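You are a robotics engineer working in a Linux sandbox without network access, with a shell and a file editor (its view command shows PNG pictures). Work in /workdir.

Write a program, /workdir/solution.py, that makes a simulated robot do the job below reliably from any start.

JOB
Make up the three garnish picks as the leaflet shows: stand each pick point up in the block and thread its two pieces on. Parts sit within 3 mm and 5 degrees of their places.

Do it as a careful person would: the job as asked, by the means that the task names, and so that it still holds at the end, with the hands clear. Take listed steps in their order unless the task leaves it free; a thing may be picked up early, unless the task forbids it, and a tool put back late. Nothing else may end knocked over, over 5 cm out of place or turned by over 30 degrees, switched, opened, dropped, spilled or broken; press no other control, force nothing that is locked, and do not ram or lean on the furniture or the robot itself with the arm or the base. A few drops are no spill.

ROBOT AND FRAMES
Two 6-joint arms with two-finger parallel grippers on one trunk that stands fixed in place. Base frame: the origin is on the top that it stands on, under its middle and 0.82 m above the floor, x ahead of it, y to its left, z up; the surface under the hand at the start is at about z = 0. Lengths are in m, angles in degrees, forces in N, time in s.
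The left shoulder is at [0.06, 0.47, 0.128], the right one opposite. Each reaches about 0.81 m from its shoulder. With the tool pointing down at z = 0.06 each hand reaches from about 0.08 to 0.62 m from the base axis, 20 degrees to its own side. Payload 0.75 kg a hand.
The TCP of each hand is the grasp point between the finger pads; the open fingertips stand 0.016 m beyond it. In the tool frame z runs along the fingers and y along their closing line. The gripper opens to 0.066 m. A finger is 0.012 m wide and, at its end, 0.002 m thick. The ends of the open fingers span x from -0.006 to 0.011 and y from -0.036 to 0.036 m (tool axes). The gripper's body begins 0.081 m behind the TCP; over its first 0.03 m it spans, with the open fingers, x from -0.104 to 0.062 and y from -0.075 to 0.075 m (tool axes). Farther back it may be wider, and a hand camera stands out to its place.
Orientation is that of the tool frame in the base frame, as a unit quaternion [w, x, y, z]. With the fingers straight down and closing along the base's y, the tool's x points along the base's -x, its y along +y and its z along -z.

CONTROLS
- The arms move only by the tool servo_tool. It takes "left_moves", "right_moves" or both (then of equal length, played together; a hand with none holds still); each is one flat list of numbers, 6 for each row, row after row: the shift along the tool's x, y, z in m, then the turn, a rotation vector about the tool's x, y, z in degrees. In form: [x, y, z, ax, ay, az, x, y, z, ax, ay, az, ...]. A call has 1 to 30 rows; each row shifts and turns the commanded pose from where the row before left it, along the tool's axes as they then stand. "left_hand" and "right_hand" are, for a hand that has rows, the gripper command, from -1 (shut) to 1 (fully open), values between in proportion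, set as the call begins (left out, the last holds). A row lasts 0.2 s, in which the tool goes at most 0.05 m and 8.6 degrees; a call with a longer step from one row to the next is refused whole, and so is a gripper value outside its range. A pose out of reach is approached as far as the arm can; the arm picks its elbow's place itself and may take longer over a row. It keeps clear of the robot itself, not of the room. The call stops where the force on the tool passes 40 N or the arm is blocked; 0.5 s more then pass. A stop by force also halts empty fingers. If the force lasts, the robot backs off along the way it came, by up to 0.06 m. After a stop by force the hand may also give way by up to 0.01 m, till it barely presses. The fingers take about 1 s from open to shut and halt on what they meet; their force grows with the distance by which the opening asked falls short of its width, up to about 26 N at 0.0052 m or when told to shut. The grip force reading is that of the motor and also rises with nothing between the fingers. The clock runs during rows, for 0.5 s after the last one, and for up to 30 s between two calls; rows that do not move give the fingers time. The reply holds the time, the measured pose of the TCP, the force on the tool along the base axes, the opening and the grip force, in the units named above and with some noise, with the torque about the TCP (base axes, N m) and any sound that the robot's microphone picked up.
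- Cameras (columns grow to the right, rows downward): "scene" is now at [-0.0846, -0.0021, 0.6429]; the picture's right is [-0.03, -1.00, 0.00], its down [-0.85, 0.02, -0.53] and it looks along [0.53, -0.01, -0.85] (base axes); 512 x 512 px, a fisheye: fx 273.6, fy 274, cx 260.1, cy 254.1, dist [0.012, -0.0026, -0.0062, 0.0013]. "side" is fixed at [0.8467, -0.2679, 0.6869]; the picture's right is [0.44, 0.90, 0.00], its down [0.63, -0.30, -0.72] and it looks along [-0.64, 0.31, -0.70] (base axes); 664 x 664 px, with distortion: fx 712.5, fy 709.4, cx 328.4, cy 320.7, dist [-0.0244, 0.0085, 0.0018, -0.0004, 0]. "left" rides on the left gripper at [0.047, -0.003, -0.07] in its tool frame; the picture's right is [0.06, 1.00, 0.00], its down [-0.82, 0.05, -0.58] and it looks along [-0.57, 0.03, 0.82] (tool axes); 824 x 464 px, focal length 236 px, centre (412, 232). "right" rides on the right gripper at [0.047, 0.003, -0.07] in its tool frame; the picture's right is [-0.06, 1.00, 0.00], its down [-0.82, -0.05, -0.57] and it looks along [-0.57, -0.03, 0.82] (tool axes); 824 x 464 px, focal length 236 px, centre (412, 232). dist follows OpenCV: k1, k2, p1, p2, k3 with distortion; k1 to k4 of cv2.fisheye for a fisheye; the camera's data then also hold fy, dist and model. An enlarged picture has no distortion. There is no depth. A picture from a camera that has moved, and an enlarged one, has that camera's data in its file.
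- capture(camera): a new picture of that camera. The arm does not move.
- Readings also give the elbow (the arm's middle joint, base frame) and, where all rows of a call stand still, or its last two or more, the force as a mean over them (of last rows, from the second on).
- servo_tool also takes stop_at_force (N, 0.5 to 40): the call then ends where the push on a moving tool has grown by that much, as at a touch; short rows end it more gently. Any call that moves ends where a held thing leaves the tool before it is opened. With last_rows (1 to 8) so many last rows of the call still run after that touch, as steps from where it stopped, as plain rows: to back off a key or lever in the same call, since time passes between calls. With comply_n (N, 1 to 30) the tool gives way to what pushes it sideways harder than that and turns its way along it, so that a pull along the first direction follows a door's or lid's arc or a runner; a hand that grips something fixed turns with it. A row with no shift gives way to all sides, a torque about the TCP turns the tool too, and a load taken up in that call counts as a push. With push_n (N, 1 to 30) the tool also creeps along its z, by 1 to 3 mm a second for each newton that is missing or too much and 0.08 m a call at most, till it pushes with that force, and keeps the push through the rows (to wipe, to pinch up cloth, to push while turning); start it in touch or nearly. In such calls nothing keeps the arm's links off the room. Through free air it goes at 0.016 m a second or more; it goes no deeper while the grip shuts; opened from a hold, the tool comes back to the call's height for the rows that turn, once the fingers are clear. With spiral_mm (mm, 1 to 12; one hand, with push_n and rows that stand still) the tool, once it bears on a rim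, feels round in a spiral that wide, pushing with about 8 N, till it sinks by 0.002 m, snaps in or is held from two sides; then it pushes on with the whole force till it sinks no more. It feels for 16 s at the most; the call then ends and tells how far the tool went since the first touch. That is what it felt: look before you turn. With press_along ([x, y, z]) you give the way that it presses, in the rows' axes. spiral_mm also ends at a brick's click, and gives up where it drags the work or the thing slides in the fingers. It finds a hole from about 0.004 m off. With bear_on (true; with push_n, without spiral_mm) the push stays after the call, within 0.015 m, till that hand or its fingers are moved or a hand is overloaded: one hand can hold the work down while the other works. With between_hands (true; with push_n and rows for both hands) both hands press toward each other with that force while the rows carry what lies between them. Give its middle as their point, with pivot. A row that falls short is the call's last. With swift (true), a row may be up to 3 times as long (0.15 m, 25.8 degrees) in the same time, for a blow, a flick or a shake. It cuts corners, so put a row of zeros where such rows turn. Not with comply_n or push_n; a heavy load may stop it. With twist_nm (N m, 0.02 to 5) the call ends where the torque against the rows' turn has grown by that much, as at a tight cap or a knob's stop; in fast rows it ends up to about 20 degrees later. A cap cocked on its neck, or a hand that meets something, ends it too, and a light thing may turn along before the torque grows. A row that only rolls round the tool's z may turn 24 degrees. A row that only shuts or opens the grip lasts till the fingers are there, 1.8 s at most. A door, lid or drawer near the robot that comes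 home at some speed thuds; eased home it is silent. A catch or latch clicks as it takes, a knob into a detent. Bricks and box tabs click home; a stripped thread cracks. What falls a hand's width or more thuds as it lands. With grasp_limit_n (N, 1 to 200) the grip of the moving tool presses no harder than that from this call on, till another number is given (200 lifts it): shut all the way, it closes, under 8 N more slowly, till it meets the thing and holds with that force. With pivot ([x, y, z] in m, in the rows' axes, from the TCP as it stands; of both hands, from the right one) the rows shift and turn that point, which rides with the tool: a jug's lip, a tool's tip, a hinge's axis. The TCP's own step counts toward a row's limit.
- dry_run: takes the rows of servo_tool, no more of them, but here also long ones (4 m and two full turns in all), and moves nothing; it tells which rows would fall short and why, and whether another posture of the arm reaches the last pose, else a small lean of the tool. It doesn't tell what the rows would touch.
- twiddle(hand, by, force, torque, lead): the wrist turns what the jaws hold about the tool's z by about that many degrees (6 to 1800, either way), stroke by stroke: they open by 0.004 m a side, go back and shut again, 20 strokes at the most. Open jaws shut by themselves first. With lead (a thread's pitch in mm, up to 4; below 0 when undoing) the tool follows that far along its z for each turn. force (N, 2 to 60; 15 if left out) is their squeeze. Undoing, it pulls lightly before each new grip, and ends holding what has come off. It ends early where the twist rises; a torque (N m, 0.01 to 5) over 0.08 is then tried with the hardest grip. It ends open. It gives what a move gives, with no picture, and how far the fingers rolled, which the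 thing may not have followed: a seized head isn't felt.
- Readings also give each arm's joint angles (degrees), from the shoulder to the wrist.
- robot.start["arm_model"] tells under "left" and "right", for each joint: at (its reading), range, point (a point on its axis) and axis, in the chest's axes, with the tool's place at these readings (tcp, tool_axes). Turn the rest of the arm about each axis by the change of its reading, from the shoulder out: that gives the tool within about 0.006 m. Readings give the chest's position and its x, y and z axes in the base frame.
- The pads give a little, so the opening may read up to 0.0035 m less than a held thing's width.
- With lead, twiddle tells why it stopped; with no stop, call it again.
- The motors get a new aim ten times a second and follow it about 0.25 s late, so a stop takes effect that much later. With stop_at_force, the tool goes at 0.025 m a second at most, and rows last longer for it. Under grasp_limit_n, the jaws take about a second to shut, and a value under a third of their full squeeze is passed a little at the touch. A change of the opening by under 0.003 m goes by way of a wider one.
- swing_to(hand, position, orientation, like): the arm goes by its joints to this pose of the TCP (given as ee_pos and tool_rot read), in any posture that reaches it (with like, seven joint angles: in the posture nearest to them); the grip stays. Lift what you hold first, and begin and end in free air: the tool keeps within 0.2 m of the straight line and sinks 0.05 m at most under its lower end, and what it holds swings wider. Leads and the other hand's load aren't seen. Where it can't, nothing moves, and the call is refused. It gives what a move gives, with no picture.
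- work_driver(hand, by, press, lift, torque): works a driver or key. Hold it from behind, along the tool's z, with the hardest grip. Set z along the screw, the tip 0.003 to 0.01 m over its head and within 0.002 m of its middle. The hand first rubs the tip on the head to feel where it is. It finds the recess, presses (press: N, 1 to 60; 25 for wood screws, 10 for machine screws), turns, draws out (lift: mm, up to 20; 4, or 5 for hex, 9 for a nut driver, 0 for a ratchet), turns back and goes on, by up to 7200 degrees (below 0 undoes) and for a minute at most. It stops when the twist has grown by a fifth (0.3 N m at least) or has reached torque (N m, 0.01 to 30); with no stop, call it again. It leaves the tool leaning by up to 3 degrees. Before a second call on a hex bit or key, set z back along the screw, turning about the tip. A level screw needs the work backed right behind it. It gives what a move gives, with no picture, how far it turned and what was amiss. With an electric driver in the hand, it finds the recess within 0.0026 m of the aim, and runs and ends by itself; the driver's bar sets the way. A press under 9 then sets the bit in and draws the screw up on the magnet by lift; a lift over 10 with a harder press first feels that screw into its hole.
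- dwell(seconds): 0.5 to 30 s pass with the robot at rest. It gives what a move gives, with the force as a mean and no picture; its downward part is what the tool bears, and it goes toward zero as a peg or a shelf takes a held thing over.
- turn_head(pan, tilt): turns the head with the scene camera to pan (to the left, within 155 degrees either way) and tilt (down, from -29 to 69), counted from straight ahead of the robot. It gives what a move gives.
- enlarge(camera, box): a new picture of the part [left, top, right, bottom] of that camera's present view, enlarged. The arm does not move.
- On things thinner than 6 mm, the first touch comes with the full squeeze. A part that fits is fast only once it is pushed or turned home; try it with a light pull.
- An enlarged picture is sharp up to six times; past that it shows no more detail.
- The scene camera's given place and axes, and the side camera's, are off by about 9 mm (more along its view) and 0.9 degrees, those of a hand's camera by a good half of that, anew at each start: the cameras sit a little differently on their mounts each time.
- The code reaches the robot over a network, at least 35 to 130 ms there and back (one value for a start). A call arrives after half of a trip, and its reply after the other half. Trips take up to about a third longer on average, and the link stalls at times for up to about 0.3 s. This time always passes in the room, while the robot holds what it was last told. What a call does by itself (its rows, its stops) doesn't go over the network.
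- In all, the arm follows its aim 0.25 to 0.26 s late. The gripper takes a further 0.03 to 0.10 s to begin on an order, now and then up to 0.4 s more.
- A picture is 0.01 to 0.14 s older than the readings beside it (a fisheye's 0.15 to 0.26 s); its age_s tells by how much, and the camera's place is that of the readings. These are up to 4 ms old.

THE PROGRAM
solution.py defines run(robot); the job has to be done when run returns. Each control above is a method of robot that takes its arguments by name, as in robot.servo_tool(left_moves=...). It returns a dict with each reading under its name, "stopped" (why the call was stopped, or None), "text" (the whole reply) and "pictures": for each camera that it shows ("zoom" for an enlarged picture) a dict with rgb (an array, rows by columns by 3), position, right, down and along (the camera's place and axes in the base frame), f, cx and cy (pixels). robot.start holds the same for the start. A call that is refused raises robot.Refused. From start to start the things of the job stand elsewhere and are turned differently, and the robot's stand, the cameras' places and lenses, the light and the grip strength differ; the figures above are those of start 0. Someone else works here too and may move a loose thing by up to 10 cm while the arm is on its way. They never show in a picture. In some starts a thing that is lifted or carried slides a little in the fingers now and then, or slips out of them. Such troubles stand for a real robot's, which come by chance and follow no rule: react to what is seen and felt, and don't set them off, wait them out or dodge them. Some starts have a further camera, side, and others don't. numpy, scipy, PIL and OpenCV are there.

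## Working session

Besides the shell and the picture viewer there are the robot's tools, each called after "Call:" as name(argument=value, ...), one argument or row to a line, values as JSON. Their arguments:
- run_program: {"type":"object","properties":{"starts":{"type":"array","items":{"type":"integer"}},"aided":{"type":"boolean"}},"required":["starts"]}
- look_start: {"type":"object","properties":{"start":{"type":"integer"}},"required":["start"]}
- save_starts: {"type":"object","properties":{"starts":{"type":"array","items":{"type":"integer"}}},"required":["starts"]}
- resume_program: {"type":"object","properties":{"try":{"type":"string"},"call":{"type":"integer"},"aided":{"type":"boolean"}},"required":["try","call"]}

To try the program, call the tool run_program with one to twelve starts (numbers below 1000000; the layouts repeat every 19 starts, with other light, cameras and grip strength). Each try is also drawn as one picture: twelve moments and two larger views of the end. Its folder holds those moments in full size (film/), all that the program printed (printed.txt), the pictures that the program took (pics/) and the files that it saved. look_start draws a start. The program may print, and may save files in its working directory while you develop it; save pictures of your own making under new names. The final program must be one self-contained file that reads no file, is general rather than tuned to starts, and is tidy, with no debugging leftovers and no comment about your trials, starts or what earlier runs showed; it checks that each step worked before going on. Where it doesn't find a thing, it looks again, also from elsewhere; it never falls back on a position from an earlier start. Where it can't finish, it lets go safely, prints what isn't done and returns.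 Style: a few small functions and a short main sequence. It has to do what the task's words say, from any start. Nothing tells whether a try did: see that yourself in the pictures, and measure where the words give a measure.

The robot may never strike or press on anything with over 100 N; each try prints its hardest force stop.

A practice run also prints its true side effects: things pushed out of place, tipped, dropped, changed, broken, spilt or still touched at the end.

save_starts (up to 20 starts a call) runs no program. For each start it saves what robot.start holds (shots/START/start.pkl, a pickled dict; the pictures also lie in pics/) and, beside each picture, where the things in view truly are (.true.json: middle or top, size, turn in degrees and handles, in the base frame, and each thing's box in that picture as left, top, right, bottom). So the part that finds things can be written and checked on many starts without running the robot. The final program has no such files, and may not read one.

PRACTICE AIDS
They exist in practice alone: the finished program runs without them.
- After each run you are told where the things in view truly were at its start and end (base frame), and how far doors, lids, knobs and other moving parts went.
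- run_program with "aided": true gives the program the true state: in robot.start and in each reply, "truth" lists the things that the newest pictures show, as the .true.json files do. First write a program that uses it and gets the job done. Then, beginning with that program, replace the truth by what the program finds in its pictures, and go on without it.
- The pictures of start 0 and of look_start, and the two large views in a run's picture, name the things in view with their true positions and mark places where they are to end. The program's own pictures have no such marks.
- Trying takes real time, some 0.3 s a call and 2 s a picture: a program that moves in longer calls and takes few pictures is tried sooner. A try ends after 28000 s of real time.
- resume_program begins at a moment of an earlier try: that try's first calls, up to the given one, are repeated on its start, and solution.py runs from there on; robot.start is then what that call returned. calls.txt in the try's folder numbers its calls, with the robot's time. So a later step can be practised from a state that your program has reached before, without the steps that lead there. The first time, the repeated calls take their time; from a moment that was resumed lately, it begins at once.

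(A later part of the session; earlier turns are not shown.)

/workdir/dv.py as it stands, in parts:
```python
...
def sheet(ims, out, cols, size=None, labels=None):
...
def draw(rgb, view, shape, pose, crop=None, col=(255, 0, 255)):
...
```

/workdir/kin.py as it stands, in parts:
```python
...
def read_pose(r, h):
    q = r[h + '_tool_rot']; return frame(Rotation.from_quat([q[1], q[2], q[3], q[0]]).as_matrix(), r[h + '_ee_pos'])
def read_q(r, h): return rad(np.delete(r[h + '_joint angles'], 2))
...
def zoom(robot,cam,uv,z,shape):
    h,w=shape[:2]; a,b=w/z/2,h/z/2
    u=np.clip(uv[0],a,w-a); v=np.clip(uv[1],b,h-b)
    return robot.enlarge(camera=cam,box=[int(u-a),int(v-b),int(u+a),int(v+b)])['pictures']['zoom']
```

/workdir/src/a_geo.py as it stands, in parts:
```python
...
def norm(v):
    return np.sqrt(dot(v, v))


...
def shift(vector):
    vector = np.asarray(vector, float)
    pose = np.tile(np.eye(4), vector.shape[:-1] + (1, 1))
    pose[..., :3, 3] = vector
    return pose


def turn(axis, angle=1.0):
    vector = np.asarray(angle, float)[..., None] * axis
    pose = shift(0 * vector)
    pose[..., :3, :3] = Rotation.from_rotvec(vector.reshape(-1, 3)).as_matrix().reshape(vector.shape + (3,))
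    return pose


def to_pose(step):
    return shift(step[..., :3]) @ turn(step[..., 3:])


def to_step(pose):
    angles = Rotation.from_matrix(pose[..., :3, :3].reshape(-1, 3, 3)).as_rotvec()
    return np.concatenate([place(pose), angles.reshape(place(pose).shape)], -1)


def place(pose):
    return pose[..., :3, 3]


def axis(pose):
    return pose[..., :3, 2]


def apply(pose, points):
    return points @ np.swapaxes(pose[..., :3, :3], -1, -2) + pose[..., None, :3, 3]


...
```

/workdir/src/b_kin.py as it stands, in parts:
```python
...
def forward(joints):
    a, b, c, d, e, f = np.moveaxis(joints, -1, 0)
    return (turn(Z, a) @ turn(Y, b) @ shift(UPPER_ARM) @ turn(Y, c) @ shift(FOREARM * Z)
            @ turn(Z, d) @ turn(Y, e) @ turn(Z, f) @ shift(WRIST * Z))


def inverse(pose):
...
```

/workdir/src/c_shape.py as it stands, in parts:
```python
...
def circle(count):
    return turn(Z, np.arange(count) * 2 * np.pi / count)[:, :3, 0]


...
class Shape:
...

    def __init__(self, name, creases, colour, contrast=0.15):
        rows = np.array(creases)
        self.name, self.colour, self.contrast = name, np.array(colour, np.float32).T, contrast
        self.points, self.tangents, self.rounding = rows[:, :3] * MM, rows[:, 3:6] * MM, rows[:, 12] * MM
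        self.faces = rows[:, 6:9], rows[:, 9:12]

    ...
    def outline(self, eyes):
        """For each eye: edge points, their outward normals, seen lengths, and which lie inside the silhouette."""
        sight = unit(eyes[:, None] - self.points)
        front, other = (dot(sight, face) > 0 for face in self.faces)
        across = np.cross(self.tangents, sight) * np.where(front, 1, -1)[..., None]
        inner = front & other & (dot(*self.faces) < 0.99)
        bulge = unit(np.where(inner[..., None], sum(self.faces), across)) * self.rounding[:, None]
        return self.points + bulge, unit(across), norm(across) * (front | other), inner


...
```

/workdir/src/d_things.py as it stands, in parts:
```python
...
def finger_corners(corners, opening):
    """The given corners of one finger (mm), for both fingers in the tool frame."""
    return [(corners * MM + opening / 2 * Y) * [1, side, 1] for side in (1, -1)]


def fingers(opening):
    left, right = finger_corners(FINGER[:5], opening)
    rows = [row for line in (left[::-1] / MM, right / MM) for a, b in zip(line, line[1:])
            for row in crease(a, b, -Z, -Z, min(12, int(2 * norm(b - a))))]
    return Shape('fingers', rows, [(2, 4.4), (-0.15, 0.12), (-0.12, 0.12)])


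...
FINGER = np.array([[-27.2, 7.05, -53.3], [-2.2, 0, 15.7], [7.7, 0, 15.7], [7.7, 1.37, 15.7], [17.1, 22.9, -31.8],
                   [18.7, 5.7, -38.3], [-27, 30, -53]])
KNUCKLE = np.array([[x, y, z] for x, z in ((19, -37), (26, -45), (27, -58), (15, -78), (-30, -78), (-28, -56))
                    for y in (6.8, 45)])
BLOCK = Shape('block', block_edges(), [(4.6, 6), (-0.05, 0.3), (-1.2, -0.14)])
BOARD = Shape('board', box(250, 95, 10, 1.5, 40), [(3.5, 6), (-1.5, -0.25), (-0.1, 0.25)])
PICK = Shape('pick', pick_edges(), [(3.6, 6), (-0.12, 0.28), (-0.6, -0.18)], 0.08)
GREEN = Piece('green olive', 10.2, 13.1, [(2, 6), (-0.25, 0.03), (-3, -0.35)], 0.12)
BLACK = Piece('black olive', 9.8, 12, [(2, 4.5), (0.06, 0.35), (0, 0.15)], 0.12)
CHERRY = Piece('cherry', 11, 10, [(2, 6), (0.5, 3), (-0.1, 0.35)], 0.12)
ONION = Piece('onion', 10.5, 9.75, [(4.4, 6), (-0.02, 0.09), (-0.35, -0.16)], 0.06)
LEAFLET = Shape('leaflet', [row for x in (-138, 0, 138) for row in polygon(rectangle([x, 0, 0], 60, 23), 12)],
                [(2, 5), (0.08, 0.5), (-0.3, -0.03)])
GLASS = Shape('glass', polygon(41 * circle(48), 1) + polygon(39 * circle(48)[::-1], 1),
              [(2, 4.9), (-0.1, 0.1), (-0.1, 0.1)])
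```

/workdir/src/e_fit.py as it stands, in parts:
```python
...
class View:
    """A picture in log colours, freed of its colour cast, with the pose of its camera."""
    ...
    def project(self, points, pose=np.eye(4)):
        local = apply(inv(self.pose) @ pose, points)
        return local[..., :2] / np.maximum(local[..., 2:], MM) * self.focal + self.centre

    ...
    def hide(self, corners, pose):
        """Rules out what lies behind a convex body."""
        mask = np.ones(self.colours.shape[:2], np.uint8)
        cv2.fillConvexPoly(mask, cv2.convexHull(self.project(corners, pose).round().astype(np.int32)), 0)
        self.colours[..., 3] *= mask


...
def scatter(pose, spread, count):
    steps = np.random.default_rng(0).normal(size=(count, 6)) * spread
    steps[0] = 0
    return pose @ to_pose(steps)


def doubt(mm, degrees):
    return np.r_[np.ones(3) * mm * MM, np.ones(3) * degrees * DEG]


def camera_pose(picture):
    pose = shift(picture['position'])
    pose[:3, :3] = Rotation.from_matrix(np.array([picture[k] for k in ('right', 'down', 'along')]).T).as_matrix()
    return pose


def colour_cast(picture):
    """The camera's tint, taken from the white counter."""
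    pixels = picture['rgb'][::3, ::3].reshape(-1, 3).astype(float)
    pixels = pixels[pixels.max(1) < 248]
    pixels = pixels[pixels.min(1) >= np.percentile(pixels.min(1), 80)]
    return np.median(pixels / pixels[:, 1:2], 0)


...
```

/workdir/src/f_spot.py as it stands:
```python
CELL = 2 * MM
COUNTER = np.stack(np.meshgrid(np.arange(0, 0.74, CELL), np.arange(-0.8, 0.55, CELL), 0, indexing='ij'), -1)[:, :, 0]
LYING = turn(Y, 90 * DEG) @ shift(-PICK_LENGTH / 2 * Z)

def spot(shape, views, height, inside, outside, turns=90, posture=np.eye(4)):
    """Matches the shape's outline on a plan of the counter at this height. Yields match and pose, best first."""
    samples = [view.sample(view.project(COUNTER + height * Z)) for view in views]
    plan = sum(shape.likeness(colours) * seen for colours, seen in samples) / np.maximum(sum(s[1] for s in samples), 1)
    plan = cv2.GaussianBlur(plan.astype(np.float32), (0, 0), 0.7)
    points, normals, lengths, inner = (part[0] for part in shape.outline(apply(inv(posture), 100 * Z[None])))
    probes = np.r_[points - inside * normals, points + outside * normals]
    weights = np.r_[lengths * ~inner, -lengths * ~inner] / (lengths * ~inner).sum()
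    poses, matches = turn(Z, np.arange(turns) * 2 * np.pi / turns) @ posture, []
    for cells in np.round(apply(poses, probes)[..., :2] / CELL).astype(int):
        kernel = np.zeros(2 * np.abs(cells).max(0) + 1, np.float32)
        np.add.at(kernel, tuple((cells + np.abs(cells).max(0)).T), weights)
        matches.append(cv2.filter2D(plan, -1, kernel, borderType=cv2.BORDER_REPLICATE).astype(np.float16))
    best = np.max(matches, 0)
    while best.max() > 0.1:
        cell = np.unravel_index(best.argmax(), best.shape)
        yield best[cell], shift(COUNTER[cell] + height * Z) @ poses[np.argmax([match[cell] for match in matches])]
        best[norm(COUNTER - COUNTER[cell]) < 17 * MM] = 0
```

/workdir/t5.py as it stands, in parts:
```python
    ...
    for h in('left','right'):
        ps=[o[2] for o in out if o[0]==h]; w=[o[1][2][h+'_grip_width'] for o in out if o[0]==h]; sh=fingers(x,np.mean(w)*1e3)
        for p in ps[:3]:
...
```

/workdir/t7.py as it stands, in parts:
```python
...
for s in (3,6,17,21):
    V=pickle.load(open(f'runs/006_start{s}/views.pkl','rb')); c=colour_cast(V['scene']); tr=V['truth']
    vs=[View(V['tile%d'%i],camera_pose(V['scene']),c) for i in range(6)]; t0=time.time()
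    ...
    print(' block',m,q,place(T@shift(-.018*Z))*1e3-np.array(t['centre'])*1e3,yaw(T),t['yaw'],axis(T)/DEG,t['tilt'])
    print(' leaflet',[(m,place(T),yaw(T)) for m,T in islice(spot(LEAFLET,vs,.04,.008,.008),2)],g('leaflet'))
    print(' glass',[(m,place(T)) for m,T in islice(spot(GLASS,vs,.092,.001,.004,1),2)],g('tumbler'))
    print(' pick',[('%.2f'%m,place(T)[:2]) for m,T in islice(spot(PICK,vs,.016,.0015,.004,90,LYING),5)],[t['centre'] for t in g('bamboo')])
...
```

```bash
cd /workdir; sed -i "s/tr=V\['truth'\]/tr=V['truth']+[t for t in json.load(open(f'shots\/{s%19}\/pics\/000_scene.true.json'))['things'] if 'garnish' in t['name']]/; s/g('leaflet'))/[(t['centre'],t['yaw']) for t in g('leaflet')])/; s/g('tumbler'))/g('tumbler')[0]['centre'])/" t7.py;  python t7.py | sed 's/array//g; s/np.float..//g'
```

```text
start 3 board 0.7188 0.49099411283897215 [ 0.86  0.18 -5.  ] 89.91711880065854 -90.0 [-0.    3.85  6.69 -0.08 -0.66  0.38] 2.515451431274414
 block 0.5283 0.6435272681110189 [-2.65 -0.11  5.36] -6.789273380578309 -7.0 [-0.24  0.27 57.29] 1
 leaflet [((0.4707), ([ 0.51, -0.07,  0.04]), (112.0)), ((0.4158), ([0.74, 0.06, 0.04]), (0.0))] [([0.572, -0.046, 0.133], -73.0)]
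 glass [((0.3499), ([ 0.24, -0.49,  0.09])), ((0.1863), ([ 0.2 , -0.63,  0.09]))] [0.245, -0.49, 0.046]
 pick [('0.73', ([0.23, 0.17])), ('0.73', ([0.23, 0.21])), ('0.73', ([0.23, 0.25])), ('0.53', ([0.25, 0.21])), ('0.53', ([0.25, 0.25]))] [[0.287, 0.166, 0.016], [0.287, 0.208, 0.016], [0.287, 0.25, 0.016]]
  green olive [('1.00', ([ 0.21, -0.06])), ('0.99', ([ 0.16, -0.22])), ('0.85', ([0.6 , 0.11])), ('0.77', ([ 0.62, -0.25]))] [[0.208, -0.059, 0.023], [0.165, -0.218, 0.013]]
  black olive [('0.99', ([ 0.14, -0.14])), ('0.84', ([0.64, 0.03])), ('0.75', ([0.55, 0.11])), ('0.75', ([ 0.59, -0.03]))] [[0.14, -0.144, 0.012]]
  cherry [('1.00', ([ 0.31, -0.09])), ('1.00', ([ 0.17, -0.12])), ('0.85', ([0.62, 0.07])), ('0.78', ([ 0.61, -0.21]))] [[0.31, -0.09, 0.02], [0.177, -0.117, 0.01]]
  onion [('0.95', ([ 0.15, -0.1 ])), ('0.76', ([0.18, 0.03])), ('0.74', ([0.37, 0.01])), ('0.70', ([0.25, 0.02]))] [[0.151, -0.1, 0.01]]
8.037765979766846
start 6 board 0.786 0.5956166454204168 [-5.46 -8.4  -5.  ] 89.92031039598423 -89.0 [  0.    -9.36 -16.17   0.45   0.28  -0.16] 2.714904308319092
 block 0.6064 0.8146273760531587 [-5.97 -8.47  2.28] 7.415645678709551 8.0 [-0.61  0.32 57.29] 1
 leaflet [((0.4238), ([ 0.55, -0.06,  0.04]), (112.0)), ((0.3245), ([ 0.59, -0.2 ,  0.04]), (104.0))] [([0.615, -0.029, 0.133], -75.0)]
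 glass [((0.3257), ([ 0.23, -0.5 ,  0.09])), ((0.1659), ([ 0.19, -0.64,  0.09]))] [0.245, -0.49, 0.046]
 pick [('0.77', ([0.22, 0.25])), ('0.77', ([0.22, 0.21])), ('0.76', ([0.22, 0.16])), ('0.54', ([0.24, 0.25])), ('0.54', ([0.24, 0.21]))] [[0.278, 0.172, 0.016], [0.277, 0.214, 0.016], [0.277, 0.256, 0.016]]
  green olive [('1.00', ([ 0.21, -0.05])), ('1.00', ([ 0.23, -0.12])), ('0.84', ([0.65, 0.12])), ('0.81', ([0.59, 0.04]))] [[0.215, -0.046, 0.023], [0.236, -0.113, 0.023]]
  black olive [('0.91', ([ 0.16, -0.16])), ('0.80', ([0.68, 0.03])), ('0.70', ([0.66, 0.03])), ('0.66', ([ 0.62, -0.02]))] [[0.167, -0.156, 0.009]]
  cherry [('1.00', ([ 0.12, -0.1 ])), ('1.00', ([0.39, 0.01])), ('0.84', ([ 0.64, -0.2 ])), ('0.82', ([0.66, 0.08]))] [[0.133, -0.097, 0.011], [0.402, 0.018, 0.01]]
  onion [('0.95', ([ 0.3 , -0.26])), ('0.79', ([0.15, 0.02])), ('0.79', ([0.34, 0.04])), ('0.79', ([0.19, 0.02]))] [[0.314, -0.252, 0.01]]
7.777688980102539
start 17 board 0.933 0.6385040584143544 [ 6.12 -3.5  -5.  ] 90.21263036976752 -90.0 [  0.    -7.36 -12.74  -0.19  -0.13   0.08] 2.6965599060058594
 block 0.4316 0.7194980763788779 [ 5.73 -3.4   1.52] -89.85112850842928 -90.0 [-0.6   0.12 57.29] 0
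 leaflet [((0.5244), ([ 0.56, -0.09,  0.04]), (84.0)), ((0.4248), ([ 0.54, -0.23,  0.04]), (80.0))] [([0.614, -0.099, 0.133], -101.0)]
 glass [((0.3582), ([ 0.25, -0.49,  0.09])), ((0.1482), ([ 0.21, -0.64,  0.09]))] [0.245, -0.49, 0.046]
 pick [('0.73', ([0.24, 0.26])), ('0.72', ([0.24, 0.22])), ('0.72', ([0.24, 0.18])), ('0.53', ([0.26, 0.27])), ('0.51', ([0.26, 0.18]))] [[0.286, 0.184, 0.016], [0.285, 0.226, 0.016], [0.285, 0.268, 0.016]]
  green olive [('1.00', ([ 0.25, -0.  ])), ('0.97', ([0.18, 0.17])), ('0.83', ([0.74, 0.07])), ('0.80', ([ 0.57, -0.28]))] [[0.238, -0.001, 0.023], [0.171, 0.177, 0.009]]
  black olive [('1.00', ([0.15, 0.04])), ('0.82', ([ 0.72, -0.02])), ('0.77', ([ 0.65, -0.06])), ('0.75', ([0.69, 0.08]))] [[0.141, 0.043, 0.012]]
  cherry [('1.00', ([ 0.44, -0.19])), ('1.00', ([ 0.15, -0.  ])), ('0.88', ([ 0.58, -0.24])), ('0.75', ([0.73, 0.03]))] [[0.149, 0.0, 0.01], [0.435, -0.188, 0.01]]
  onion [('0.97', ([ 0.28, -0.27])), ('0.77', ([ 0.31, -0.06])), ('0.76', ([0.31, 0.06])), ('0.76', ([0.31, 0.09]))] [[0.275, -0.267, 0.01]]
8.084154844284058
start 21 board 0.6455 0.6188694874389558 [-0.36 -3.6  -5.  ] 90.93408695714938 -89.0 [ 0.    1.14  1.97 -1.05  0.21 -0.12] 2.4567458629608154
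 block 0.5977 0.7365999534278771 [-0.75 -4.25  1.39] -89.0786779118403 -89.0 [-0.59  0.02 57.29] 0
 leaflet [((0.4631), ([0.56, 0.07, 0.04]), (75.99999999999999)), ((0.3542), ([ 0.52, -0.06,  0.04]), (72.0))] [([0.613, 0.048, 0.133], -108.0)]
 glass [((0.3582), ([ 0.24, -0.49,  0.09])), ((0.1761), ([ 0.2 , -0.64,  0.09]))] [0.245, -0.49, 0.046]
 pick [('0.73', ([0.24, 0.17])), ('0.73', ([0.24, 0.21])), ('0.72', ([0.24, 0.25])), ('0.54', ([0.25, 0.26])), ('0.52', ([0.26, 0.17]))] [[0.292, 0.174, 0.016], [0.291, 0.216, 0.016], [0.29, 0.258, 0.016]]
  green olive [('0.99', ([0.15, 0.01])), ('0.98', ([ 0.22, -0.04])), ('0.82', ([ 0.55, -0.11])), ('0.75', ([0.61, 0.03]))] [[0.22, -0.032, 0.023], [0.148, 0.009, 0.013]]
  black olive [('0.96', ([ 0.22, -0.18])), ('0.83', ([0.73, 0.16])), ('0.77', ([0.7 , 0.25])), ('0.75', ([0.65, 0.1 ]))] [[0.22, -0.169, 0.022]]
  cherry [('1.00', ([0.23, 0.11])), ('1.00', ([ 0.14, -0.14])), ('0.88', ([ 0.56, -0.07])), ('0.80', ([0.74, 0.2 ]))] [[0.148, -0.139, 0.01], [0.226, 0.114, 0.02]]
  onion [('0.97', ([ 0.3 , -0.26])), ('0.75', ([ 0.31, -0.07])), ('0.74', ([0.31, 0.12])), ('0.74', ([0.31, 0.08]))] [[0.31, -0.258, 0.01]]
7.169909477233887
```

```bash
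cd /workdir; cat > t8.py <<'E'
from dv import *
from itertools import islice
for f in ('a_geo','b_kin','c_shape','d_things','e_fit','f_spot'): exec(open(f'src/{f}.py').read())
ims=[]
for s in (3,6,17,21):
    V=pickle.load(open(f'runs/006_start{s}/views.pkl','rb')); c=colour_cast(V['scene'])
    vs=[View(V['tile%d'%i],camera_pose(V['scene']),c) for i in range(6)]; t0=time.time()
    m,T0=next(spot(BOARD,vs,.005,.008,.008)); m,B=next(spot(BLOCK,vs,.042,.0015,.003)); B,q=fit(BLOCK,vs,scatter(B,doubt(3,2),40),.004,doubt(20,10))
    zs=[View(V[k],camera_pose(V['scene']),c) for k in V if k[:2]=='sz']; B2,q=fit(BLOCK,zs,B[None],.001,doubt(20,10)); print('zoom vs tile',to_step(inv(B)@B2)/doubt(1,1))
    for r,inner in((1.5,1),(1.5,0),(3,0),(.5,0)):
        class S(Shape):
            def outline(s,e):
                p,n,l,i=super().outline(e); return p,n,l*(~i|bool(inner))*((np.abs(p[...,0])<.23)|(np.abs(p[...,1])<.075)),i
        sh=S('board', box(250, 95, 10, r, 40), [(3.5, 6), (-1.5, -0.25), (-0.1, 0.25)])
        T,q=fit(sh,vs,scatter(T0,doubt(5,1),20),.01,doubt(20,3)); print(s,r,inner,'%.2f'%q,place(inv(T)@B)[2]*1e3,axis(inv(T)@B)[:2]/DEG)
        if r==3:
            for i in(1,2): ims.append(draw(V['tile%d'%i]['rgb'],vs[i],sh,T)[:300])
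sheet(ims[:4],'v/m.png',2,(800,470))
E
python t8.py
```

```text
zoom vs tile [-1.33 -0.24  2.33 -0.21  0.52  0.05]
3 1.5 1 0.49 50.03142346407002 [0.22 0.29]
3 1.5 0 0.65 49.925175832377725 [0.22 0.45]
3 3 0 0.65 48.9038055469473 [ 0.22 -0.  ]
3 0.5 0 0.65 50.59818096385548 [0.22 0.75]
zoom vs tile [ 0.42  0.03 -0.56  0.28 -0.16  0.01]
6 1.5 1 0.60 47.50497203614532 [0.34 0.56]
6 1.5 0 0.76 47.299831820014596 [0.33 0.76]
6 3 0 0.76 46.428514754175445 [0.34 0.3 ]
6 0.5 0 0.76 47.87803392660089 [0.34 1.06]
zoom vs tile [-0.12  0.3  -0.35 -0.24  0.17  0.08]
17 1.5 1 0.65 47.529686011291986 [0.14 0.59]
17 1.5 0 0.84 47.533127296994635 [0.1  0.81]
17 3 0 0.84 46.055681048893476 [0.08 0.35]
17 0.5 0 0.84 48.485076167185085 [0.1  1.12]
zoom vs tile [-0.02  0.19  0.1   0.52 -0.14 -0.06]
21 1.5 1 0.64 70.37401301523144 [ 0.17 -3.48]
21 1.5 0 0.84 47.264033644881664 [-0.01  0.77]
21 3 0 0.84 45.80831913307041 [-0.01  0.31]
21 0.5 0 0.84 48.23077491544139 [0.   1.08]
```

View /workdir/v/m.png

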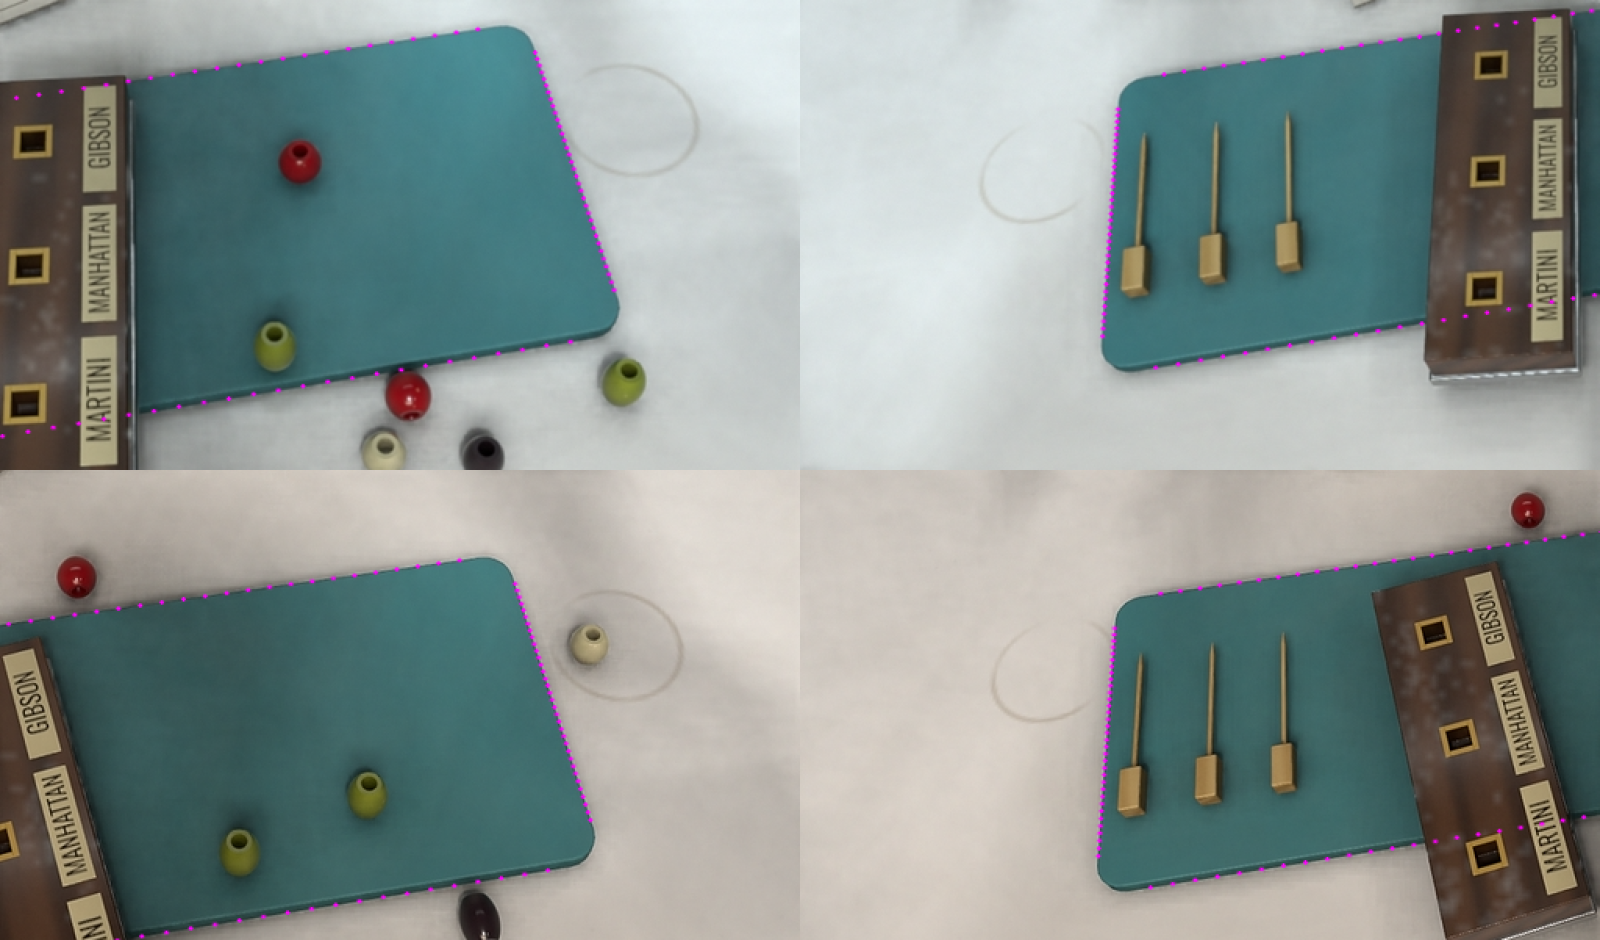

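```bash
cd /workdir; python - <<'E'
s=open('src/c_shape.py').read()
s=s.replace("colour, contrast=0.15):\n        rows = np.array(creases)\n        self.name, self.colour, self.contrast = name, np.array(colour, np.float32).T, contrast","colour, contrast=0.15, inner=1.0):\n        rows = np.array(creases)\n        self.name, self.colour, self.contrast, self.inner = name, np.array(colour, np.float32).T, contrast, inner")
s=s.replace("norm(across) * (front | other), inner","norm(across) * np.where(inner, self.inner, front | other), inner")
open('src/c_shape.py','w').write(s)
s=open('src/d_things.py').read()
s=s.replace("box(250, 95, 10, 1.5, 40), [(3.5, 6), (-1.5, -0.25), (-0.1, 0.25)])","box(250, 95, 10, 3.2, 16), [(3.5, 6), (-1.5, -0.22), (-0.1, 0.25)], inner=0)").replace("(-0.6, -0.18)], 0.08)","(-0.6, -0.18)], 0.08, inner=0.3)")
open('src/d_things.py','w').write(s)
s=open('src/f_spot.py').read()
a=s.index("    poses, matches =")
s=s[:a]+'''    poses = turn(Z, np.arange(turns) * 2 * np.pi / turns) @ posture
    best, which = np.zeros_like(plan), np.zeros(plan.shape, int)
    for index, cells in enumerate(np.round(apply(poses, probes)[..., :2] / CELL).astype(int)):
        kernel = np.zeros(2 * np.abs(cells).max(0) + 1, np.float32)
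        np.add.at(kernel, tuple((cells + np.abs(cells).max(0)).T), weights)
        match = cv2.filter2D(plan, -1, kernel, borderType=cv2.BORDER_REPLICATE)
        which[match > best], best = index, np.maximum(best, match)
    while best.max() > least:
        cell = np.unravel_index(best.argmax(), best.shape)
        yield shift(COUNTER[cell] + height * Z) @ poses[which[cell]]
        cv2.circle(best, (int(cell[1]), int(cell[0])), 8, 0, -1)
'''
s=s.replace("def spot(shape, views, height, inside, outside, turns=90, posture=np.eye(4)):","def spot(shape, views):").replace(" at this height. Yields match and pose, best first.\"\"\"",". Yields rough poses, the best first.\"\"\"\n    height, inside, outside = np.array(SEARCH[shape][:3]) * MM\n    turns, least = SEARCH[shape][3:]\n    posture = LYING if shape is PICK else np.eye(4)")
s=s.replace("\n\ndef spot","""# Height at which a thing is sought, how far inside and outside its outline to probe (mm), turns tried, least match.
SEARCH = {BOARD: (5, 8, 8, 90, 0.3), BLOCK: (42, 1.5, 3, 90, 0.15), LEAFLET: (40, 8, 8, 90, 0.25),
          GLASS: (92, 1, 4, 1, 0.22), PICK: (14, 1.5, 4, 90, 0.25),
          **dict.fromkeys([GREEN, BLACK, CHERRY, ONION], (17, 5, 7, 1, 0.35))}


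def spot""")
open('src/f_spot.py','w').write(s)
E
cat > src/g_arm.py <<'E'


# ---- The arms ----

class Setback(Exception):
    """A step did not work and has to be tried afresh."""


def snap(robot, camera, box=None):
    if box is None:
        return robot.capture(camera=camera)['pictures'][camera]
    return robot.enlarge(camera=camera, box=box)['pictures']['zoom']


def box_around(pixels, picture, most):
    """The part of a picture that holds these pixels, to be enlarged `most` times at most."""
    size = np.array(picture['rgb'].shape[1::-1])
    low, high = np.clip(pixels.min(0), 0, size), np.clip(pixels.max(0), 0, size)
    half = size / 2 * np.clip(((high - low) / size).max(), 1 / most, 1)
    middle = np.clip((low + high) / 2, half, size - half)
    return np.r_[middle - half, middle + half].round().astype(int).tolist()


class Arm:
    """One arm with its camera. Poses are true ones: the errors of the readings are measured and taken out."""

    def __init__(self, robot, side):
        self.robot, self.side, self.lens = robot, side, robot.start['pictures'][side]
        self.base = self.shoulder = shift([0.06, 0.47 if side == 'left' else -0.47, 0.128])
        self.offsets, self.cast, self.grip = np.zeros(6), np.ones(3), 1.0
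        self.read(robot.start)
        self.mount = self.listed_mount = inv(self.pose) @ camera_pose(self.lens)
        self.aim, self.lags = self.joints, []

    def read(self, reply):
        listed = shift(reply[self.side + '_ee_pos'])
        listed[:3, :3] = Rotation.from_quat(np.roll(reply[self.side + '_tool_rot'], -1)).as_matrix()
        self.joints, self.opening = inverse(inv(self.shoulder) @ listed), reply[self.side + '_grip_width']

    @property
    def pose(self):
        return self.pose_at(self.joints)

    def pose_at(self, joints):
        return self.base @ forward(joints + self.offsets)

    def joints_for(self, pose):
        return inverse(inv(self.base) @ pose) - self.offsets

    def leeway(self, pose):
        """How far the joints stay from their ends at this pose; below zero it is out of reach."""
        joints = self.joints_for(pose)
        return np.minimum(joints - JOINT_RANGE[0], JOINT_RANGE[1] - joints).min(-1)

    def send(self, aims, **options):
        """Leads the motors' aim through these joint angles, one row each."""
        for first in range(0, len(aims), 30):
            part = np.vstack([self.aim, aims[first:first + 30]])
            rows = to_step(inv(forward(part[:-1])) @ forward(part[1:])) / np.repeat([1, DEG], 3)
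            reply = self.robot.servo_tool(**{self.side + '_moves': rows.ravel().tolist()}, **options)
            self.read(reply)
            self.aim = self.joints + self.lag(self.joints, 0) if reply['stopped'] else part[-1]
            if reply['stopped']:
                raise Setback(f"the {self.side} arm was stopped: {reply['stopped']}")

    def loads(self, joints, way):
        """For each joint: one, the lever of the hand's weight, and the way it turns."""
        heights = (forward(joints + np.vstack([np.zeros(6), 1e-4 * np.eye(6)])) @ shift(-0.12 * Z))[:, 2, 3]
        return np.c_[np.ones(6), (heights[1:] - heights[0]) / 1e-4 / 0.2, way * np.ones(6)]

    def lag(self, joints, way):
        """How far the joints rest behind their aim from sag and friction, learnt from the moves so far."""
        matrix, vector = np.tile(0.02 * np.eye(3), (6, 1, 1)), np.zeros((6, 3))
        for age, (loads, lag, valid) in enumerate(reversed(self.lags)):
            weighted = loads * (valid * 0.95 ** age)[:, None]
            matrix, vector = matrix + weighted[..., None] * loads[:, None], vector + weighted * lag[:, None]
        return dot(np.linalg.solve(matrix, vector[..., None])[..., 0], self.loads(joints, way))

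    def follow(self, path, pace=1.0):
        """Runs along a finely divided path of joint angles through free air."""
        steps = to_step(inv(forward(path[:-1])) @ forward(path[1:]))
        effort = np.max([norm(steps[:, :3]) / 0.03, norm(steps[:, 3:]) / (6 * DEG),
                         np.abs(np.diff(path, axis=0)).max(1) / (7 * DEG)], 0) / pace + 1e-9
        marks = np.linspace(0, 1, int(1.25 * effort.sum()) + 3)
        marks = (marks - 0.04 * np.sin(2 * np.pi * marks)) * effort.sum()
        rows = np.array([np.interp(marks, np.r_[0, effort.cumsum()], joint) for joint in path.T]).T
        last = rows[-1] - rows[max(0, len(rows) - 5)]
        way = np.tanh(last / (0.15 * DEG))
        blend = np.minimum(np.arange(len(rows)) / 2, 1)[:, None]
        aims = rows + (1 - blend) * (self.aim - rows[0]) + blend * self.lag(rows[-1], way)
        self.send(np.vstack([aims[1:], [aims[-1]] * 4]))
        self.lags.append((self.loads(rows[-1], way), self.aim - self.joints, np.abs(last) > 1.5 * DEG))

    def swing_to(self, joints):
        self.follow(np.linspace(self.joints, joints, 40))

    def glide(self, pose, pace=0.4):
        """Goes straight to a pose."""
        step = to_step(inv(self.pose) @ pose)
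        self.follow(self.joints_for(self.pose @ to_pose(np.linspace(0 * step, step, 20))), pace)

    def open_to(self, width, **options):
        self.send([self.aim] * 7, **{self.side + '_hand': float(np.clip(width / 0.033 - 1, -1, 1))}, **options)

    def look(self, points=None, most=4):
        """A view from the hand, enlarged around the given points, with the fingers ruled out."""
        box = None
        if points is not None:
            box = box_around(View(self.lens, self.pose @ self.mount, self.cast).project(points), self.lens, most)
        picture = snap(self.robot, self.side, box)
        self.joints = inverse(inv(self.shoulder) @ camera_pose(picture) @ inv(self.listed_mount))
        view = View(picture, self.pose @ self.mount, self.cast)
        for corners in finger_corners(FINGER, self.opening - 0.6 * MM) + finger_corners(KNUCKLE, self.opening):
            view.hide(corners, self.pose)
        return view

    def find_mount(self):
        """Measures the camera's tint, and where it sits on the hand from how it sees the fingers."""
        picture = snap(self.robot, self.side)
        self.cast = colour_cast(picture)
        pose, share = fit(fingers(self.opening), [View(picture, self.listed_mount, self.cast)],
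                          scatter(np.eye(4), doubt(6, 0), 100), 5 * MM, doubt(10, 0.3))
        if share < 0.45:
            raise Setback(f'the {self.side} camera does not make out its fingers')
        self.mount = inv(pose) @ self.listed_mount

    def calibrate(self, sightings, block):
        """Fits the base's place and the joints' zeros to sightings of the block. Gives each one's misfit."""
        joints, seen = map(np.array, zip(*sightings))
        scale = np.r_[doubt(8, 0.8), np.ones(6) * 2 * DEG]

        def misfit(values):
            self.base, self.offsets = self.shoulder @ to_pose((values * scale)[:6]), (values * scale)[6:]
            errors = to_step(inv(block) @ self.pose_at(joints) @ self.mount @ seen) / doubt(0.4, 0.25)
            return np.r_[errors.ravel(), values]
        return norm(misfit(least_squares(misfit, np.zeros(12), loss='soft_l1').x)[:-12].reshape(-1, 6))
E
cat > build.py <<'E'
import glob
src=''.join(open(f).read() for f in sorted(glob.glob('/workdir/src/*.py')))
open('/workdir/core.py','w').write(src); print(len(src.splitlines()),'lines')
E
python build.py
cat > solution.py <<'E'
import sys; sys.path.insert(0,'/workdir')
from core import *
import pickle,time
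np.set_printoptions(precision=2,suppress=True,linewidth=250)
def run(robot):
    f=open('log.txt','w')
    def P(*a): print(*a,file=f,flush=True)
    A={h:Arm(robot,h) for h in ('left','right')}
    for a in A.values(): a.swing_to(PARKED); a.find_mount(); P(to_step(inv(a.listed_mount)@a.mount)/doubt(1,1))
    a=A['left']; rng=np.random.default_rng(0)
    P(robot.dry_run(left_moves=[0,0,0.01,0,0,0]))
    tool=lambda p,az,t: shift(p)@turn(Z,az*DEG)@turn(Y,(180-t)*DEG)
    def err(T): return (place(a.pose)-place(T))*1e3
    for k in range(12):
        T=tool(np.array([.25,.1,.2])+rng.uniform(-1,1,3)*[.08,.12,.05],rng.uniform(-110,-20),rng.uniform(0,40)); a.swing_to(a.joints_for(T)); P('far',err(T),(a.joints-a.joints_for(T))/DEG)
    P('band',(a.lag(a.joints,1)-a.lag(a.joints,0))/DEG,'mid',a.lag(a.joints,0)/DEG)
    kick=np.eye(6)[5]*2*DEG
    for mode in('hold','relax'):
      for k in range(6):
        T=tool(np.array([.3,.02,.15])+rng.uniform(-1,1,3)*[.02,.02,0],-90,45); a.glide(shift(rng.normal(size=3)*.002+.03*Z)@T); a.glide(T); g=a.joints_for(T); E=[err(T)]; Q=[(a.joints-g)/DEG]
        trim=np.zeros(6); prev=np.zeros(6)
        for it in range(5):
            e=g-a.joints; way=np.tanh(e/(.04*DEG)); trim=np.where(way*prev>0,trim+.8*e,0); prev=way
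            aim=g+a.lag(g,.85*way)+trim; rest=g+a.lag(g,0*way)
            a.send([aim+kick]+[aim]*5+([rest+kick,rest,rest] if mode=='relax' else [])); E.append(err(T)); Q.append((a.joints-g)/DEG)
        a.send([a.aim]*15); E.append(err(T)); Q.append((a.joints-g)/DEG)
        P(mode,norm(np.array(E)),*[(np.array(Q)[:,j]*100).round().astype(int) for j in range(6)])
E
```

```text
494 lines
```

Call:
run_program(
  starts=[0,3],
  aided=true,
)

```text
start 0: the program ran to its end; ended at 288 s after 114 calls; force stops 0; side effects: none; picture: runs/010_start0/film.png
truly, at the start (base frame, m): pick block middle [0.31, 0.02, 0.028], turned -90.0 degrees; bamboo pick middle [0.287, 0.166, 0.016], turned -90.0 degrees; green olive middle [0.181, 0.0, 0.013], turned -146.0 degrees; black olive middle [0.167, -0.18, 0.012], turned 93.0 degrees; bamboo pick middle [0.287, 0.208, 0.016], turned -90.0 degrees; pitted cherry middle [0.316, -0.279, 0.01], turned 8.0 degrees; pitted cherry middle [0.153, 0.059, 0.01], turned 21.0 degrees; bamboo pick middle [0.287, 0.25, 0.016], turned -90.0 degrees; pearl onion middle [0.218, -0.187, 0.02], turned 152.0 degrees; green olive middle [0.165, 0.155, 0.009], turned -41.0 degrees; teal garnish board middle [0.29, 0.02, 0.005], turned -90.0 degrees; garnish leaflet middle [0.65, -0.08, 0.133], turned -97.0 degrees; top tool unit drawer middle [0.18, -0.022, -0.128], slid to 0.0 (shut 0.0, open 0.475)
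truly, at the end (base frame, m): pick block middle [0.31, 0.02, 0.028], turned -90.0 degrees; bamboo pick middle [0.287, 0.166, 0.016], turned -90.0 degrees; green olive middle [0.181, 0.0, 0.013], turned -146.0 degrees; black olive middle [0.167, -0.18, 0.012], turned 93.0 degrees; bamboo pick middle [0.287, 0.208, 0.016], turned -90.0 degrees; pitted cherry middle [0.316, -0.279, 0.01], turned 8.0 degrees; pitted cherry middle [0.153, 0.059, 0.01], turned 21.0 degrees; bamboo pick middle [0.287, 0.25, 0.016], turned -90.0 degrees; pearl onion middle [0.218, -0.187, 0.02], turned 152.0 degrees; green olive middle [0.165, 0.155, 0.009], turned -41.0 degrees; teal garnish board middle [0.29, 0.02, 0.005], turned -90.0 degrees; tumbler middle [0.245, -0.49, 0.046], turned -90.0 degrees; top tool unit drawer middle [0.18, -0.022, -0.128], slid to 0.0 (shut 0.0, open 0.475); garnish leaflet middle [0.65, -0.08, 0.133], turned -97.0 degrees; coaster middle [0.26, -0.61, 0.003], turned -90.0 degrees; coaster middle [0.25, -0.74, 0.003], turned -70.0 degrees
truly, parts that move: top tool unit drawer slides from 0 (shut) to 475 (open) mm: 0 at the start, 0 to 0 on the way, 0 at the end; soda button slides from 0 (shut) to 4 (open) mm: -0 at the start, -0 to -0 on the way, -0 at the end

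start 3: the program ran to its end; ended at 282 s after 114 calls; force stops 0; side effects: none; picture: runs/010_start3/film.png
truly, at the start (base frame, m): pick block middle [0.259, 0.041, 0.027], turned -7.0 degrees; bamboo pick middle [0.287, 0.166, 0.016], turned -90.0 degrees; green olive middle [0.208, -0.059, 0.023], turned -162.0 degrees; black olive middle [0.14, -0.144, 0.012], turned -169.0 degrees; bamboo pick middle [0.287, 0.208, 0.016], turned -90.0 degrees; pitted cherry middle [0.31, -0.09, 0.02], turned -167.0 degrees; pitted cherry middle [0.177, -0.117, 0.01], turned -94.0 degrees; bamboo pick middle [0.287, 0.25, 0.016], turned -90.0 degrees; pearl onion middle [0.151, -0.1, 0.01], turned 1.0 degrees; green olive middle [0.165, -0.218, 0.013], turned -108.0 degrees; teal garnish board middle [0.29, 0.02, 0.005], turned -90.0 degrees; garnish leaflet middle [0.572, -0.046, 0.133], turned -73.0 degrees; tumbler middle [0.245, -0.49, 0.046], turned -90.0 degrees; top tool unit drawer middle [0.18, -0.022, -0.128], slid to 0.0 (shut 0.0, open 0.475)
truly, at the end (base frame, m): pick block middle [0.259, 0.041, 0.027], turned -7.0 degrees; bamboo pick middle [0.287, 0.166, 0.016], turned -90.0 degrees; green olive middle [0.208, -0.059, 0.023], turned -162.0 degrees; black olive middle [0.14, -0.144, 0.012], turned -169.0 degrees; bamboo pick middle [0.287, 0.208, 0.016], turned -90.0 degrees; pitted cherry middle [0.31, -0.09, 0.02], turned -167.0 degrees; pitted cherry middle [0.177, -0.117, 0.01], turned -94.0 degrees; bamboo pick middle [0.287, 0.25, 0.016], turned -90.0 degrees; pearl onion middle [0.151, -0.1, 0.01], turned 1.0 degrees; green olive middle [0.165, -0.218, 0.013], turned -108.0 degrees; teal garnish board middle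 [0.29, 0.02, 0.005], turned -90.0 degrees; garnish leaflet middle [0.572, -0.046, 0.133], turned -73.0 degrees; tumbler middle [0.245, -0.49, 0.046], turned -90.0 degrees; top tool unit drawer middle [0.18, -0.022, -0.128], slid to 0.0 (shut 0.0, open 0.475); coaster middle [0.26, -0.61, 0.003], turned -90.0 degrees; coaster middle [0.25, -0.74, 0.003], turned -70.0 degrees
truly, parts that move: top tool unit drawer slides from 0 (shut) to 475 (open) mm: 0 at the start, 0 to 0 on the way, 0 at the end; soda button slides from 0 (shut) to 4 (open) mm: -0 at the start, -0 to -0 on the way, -0 at the end
```

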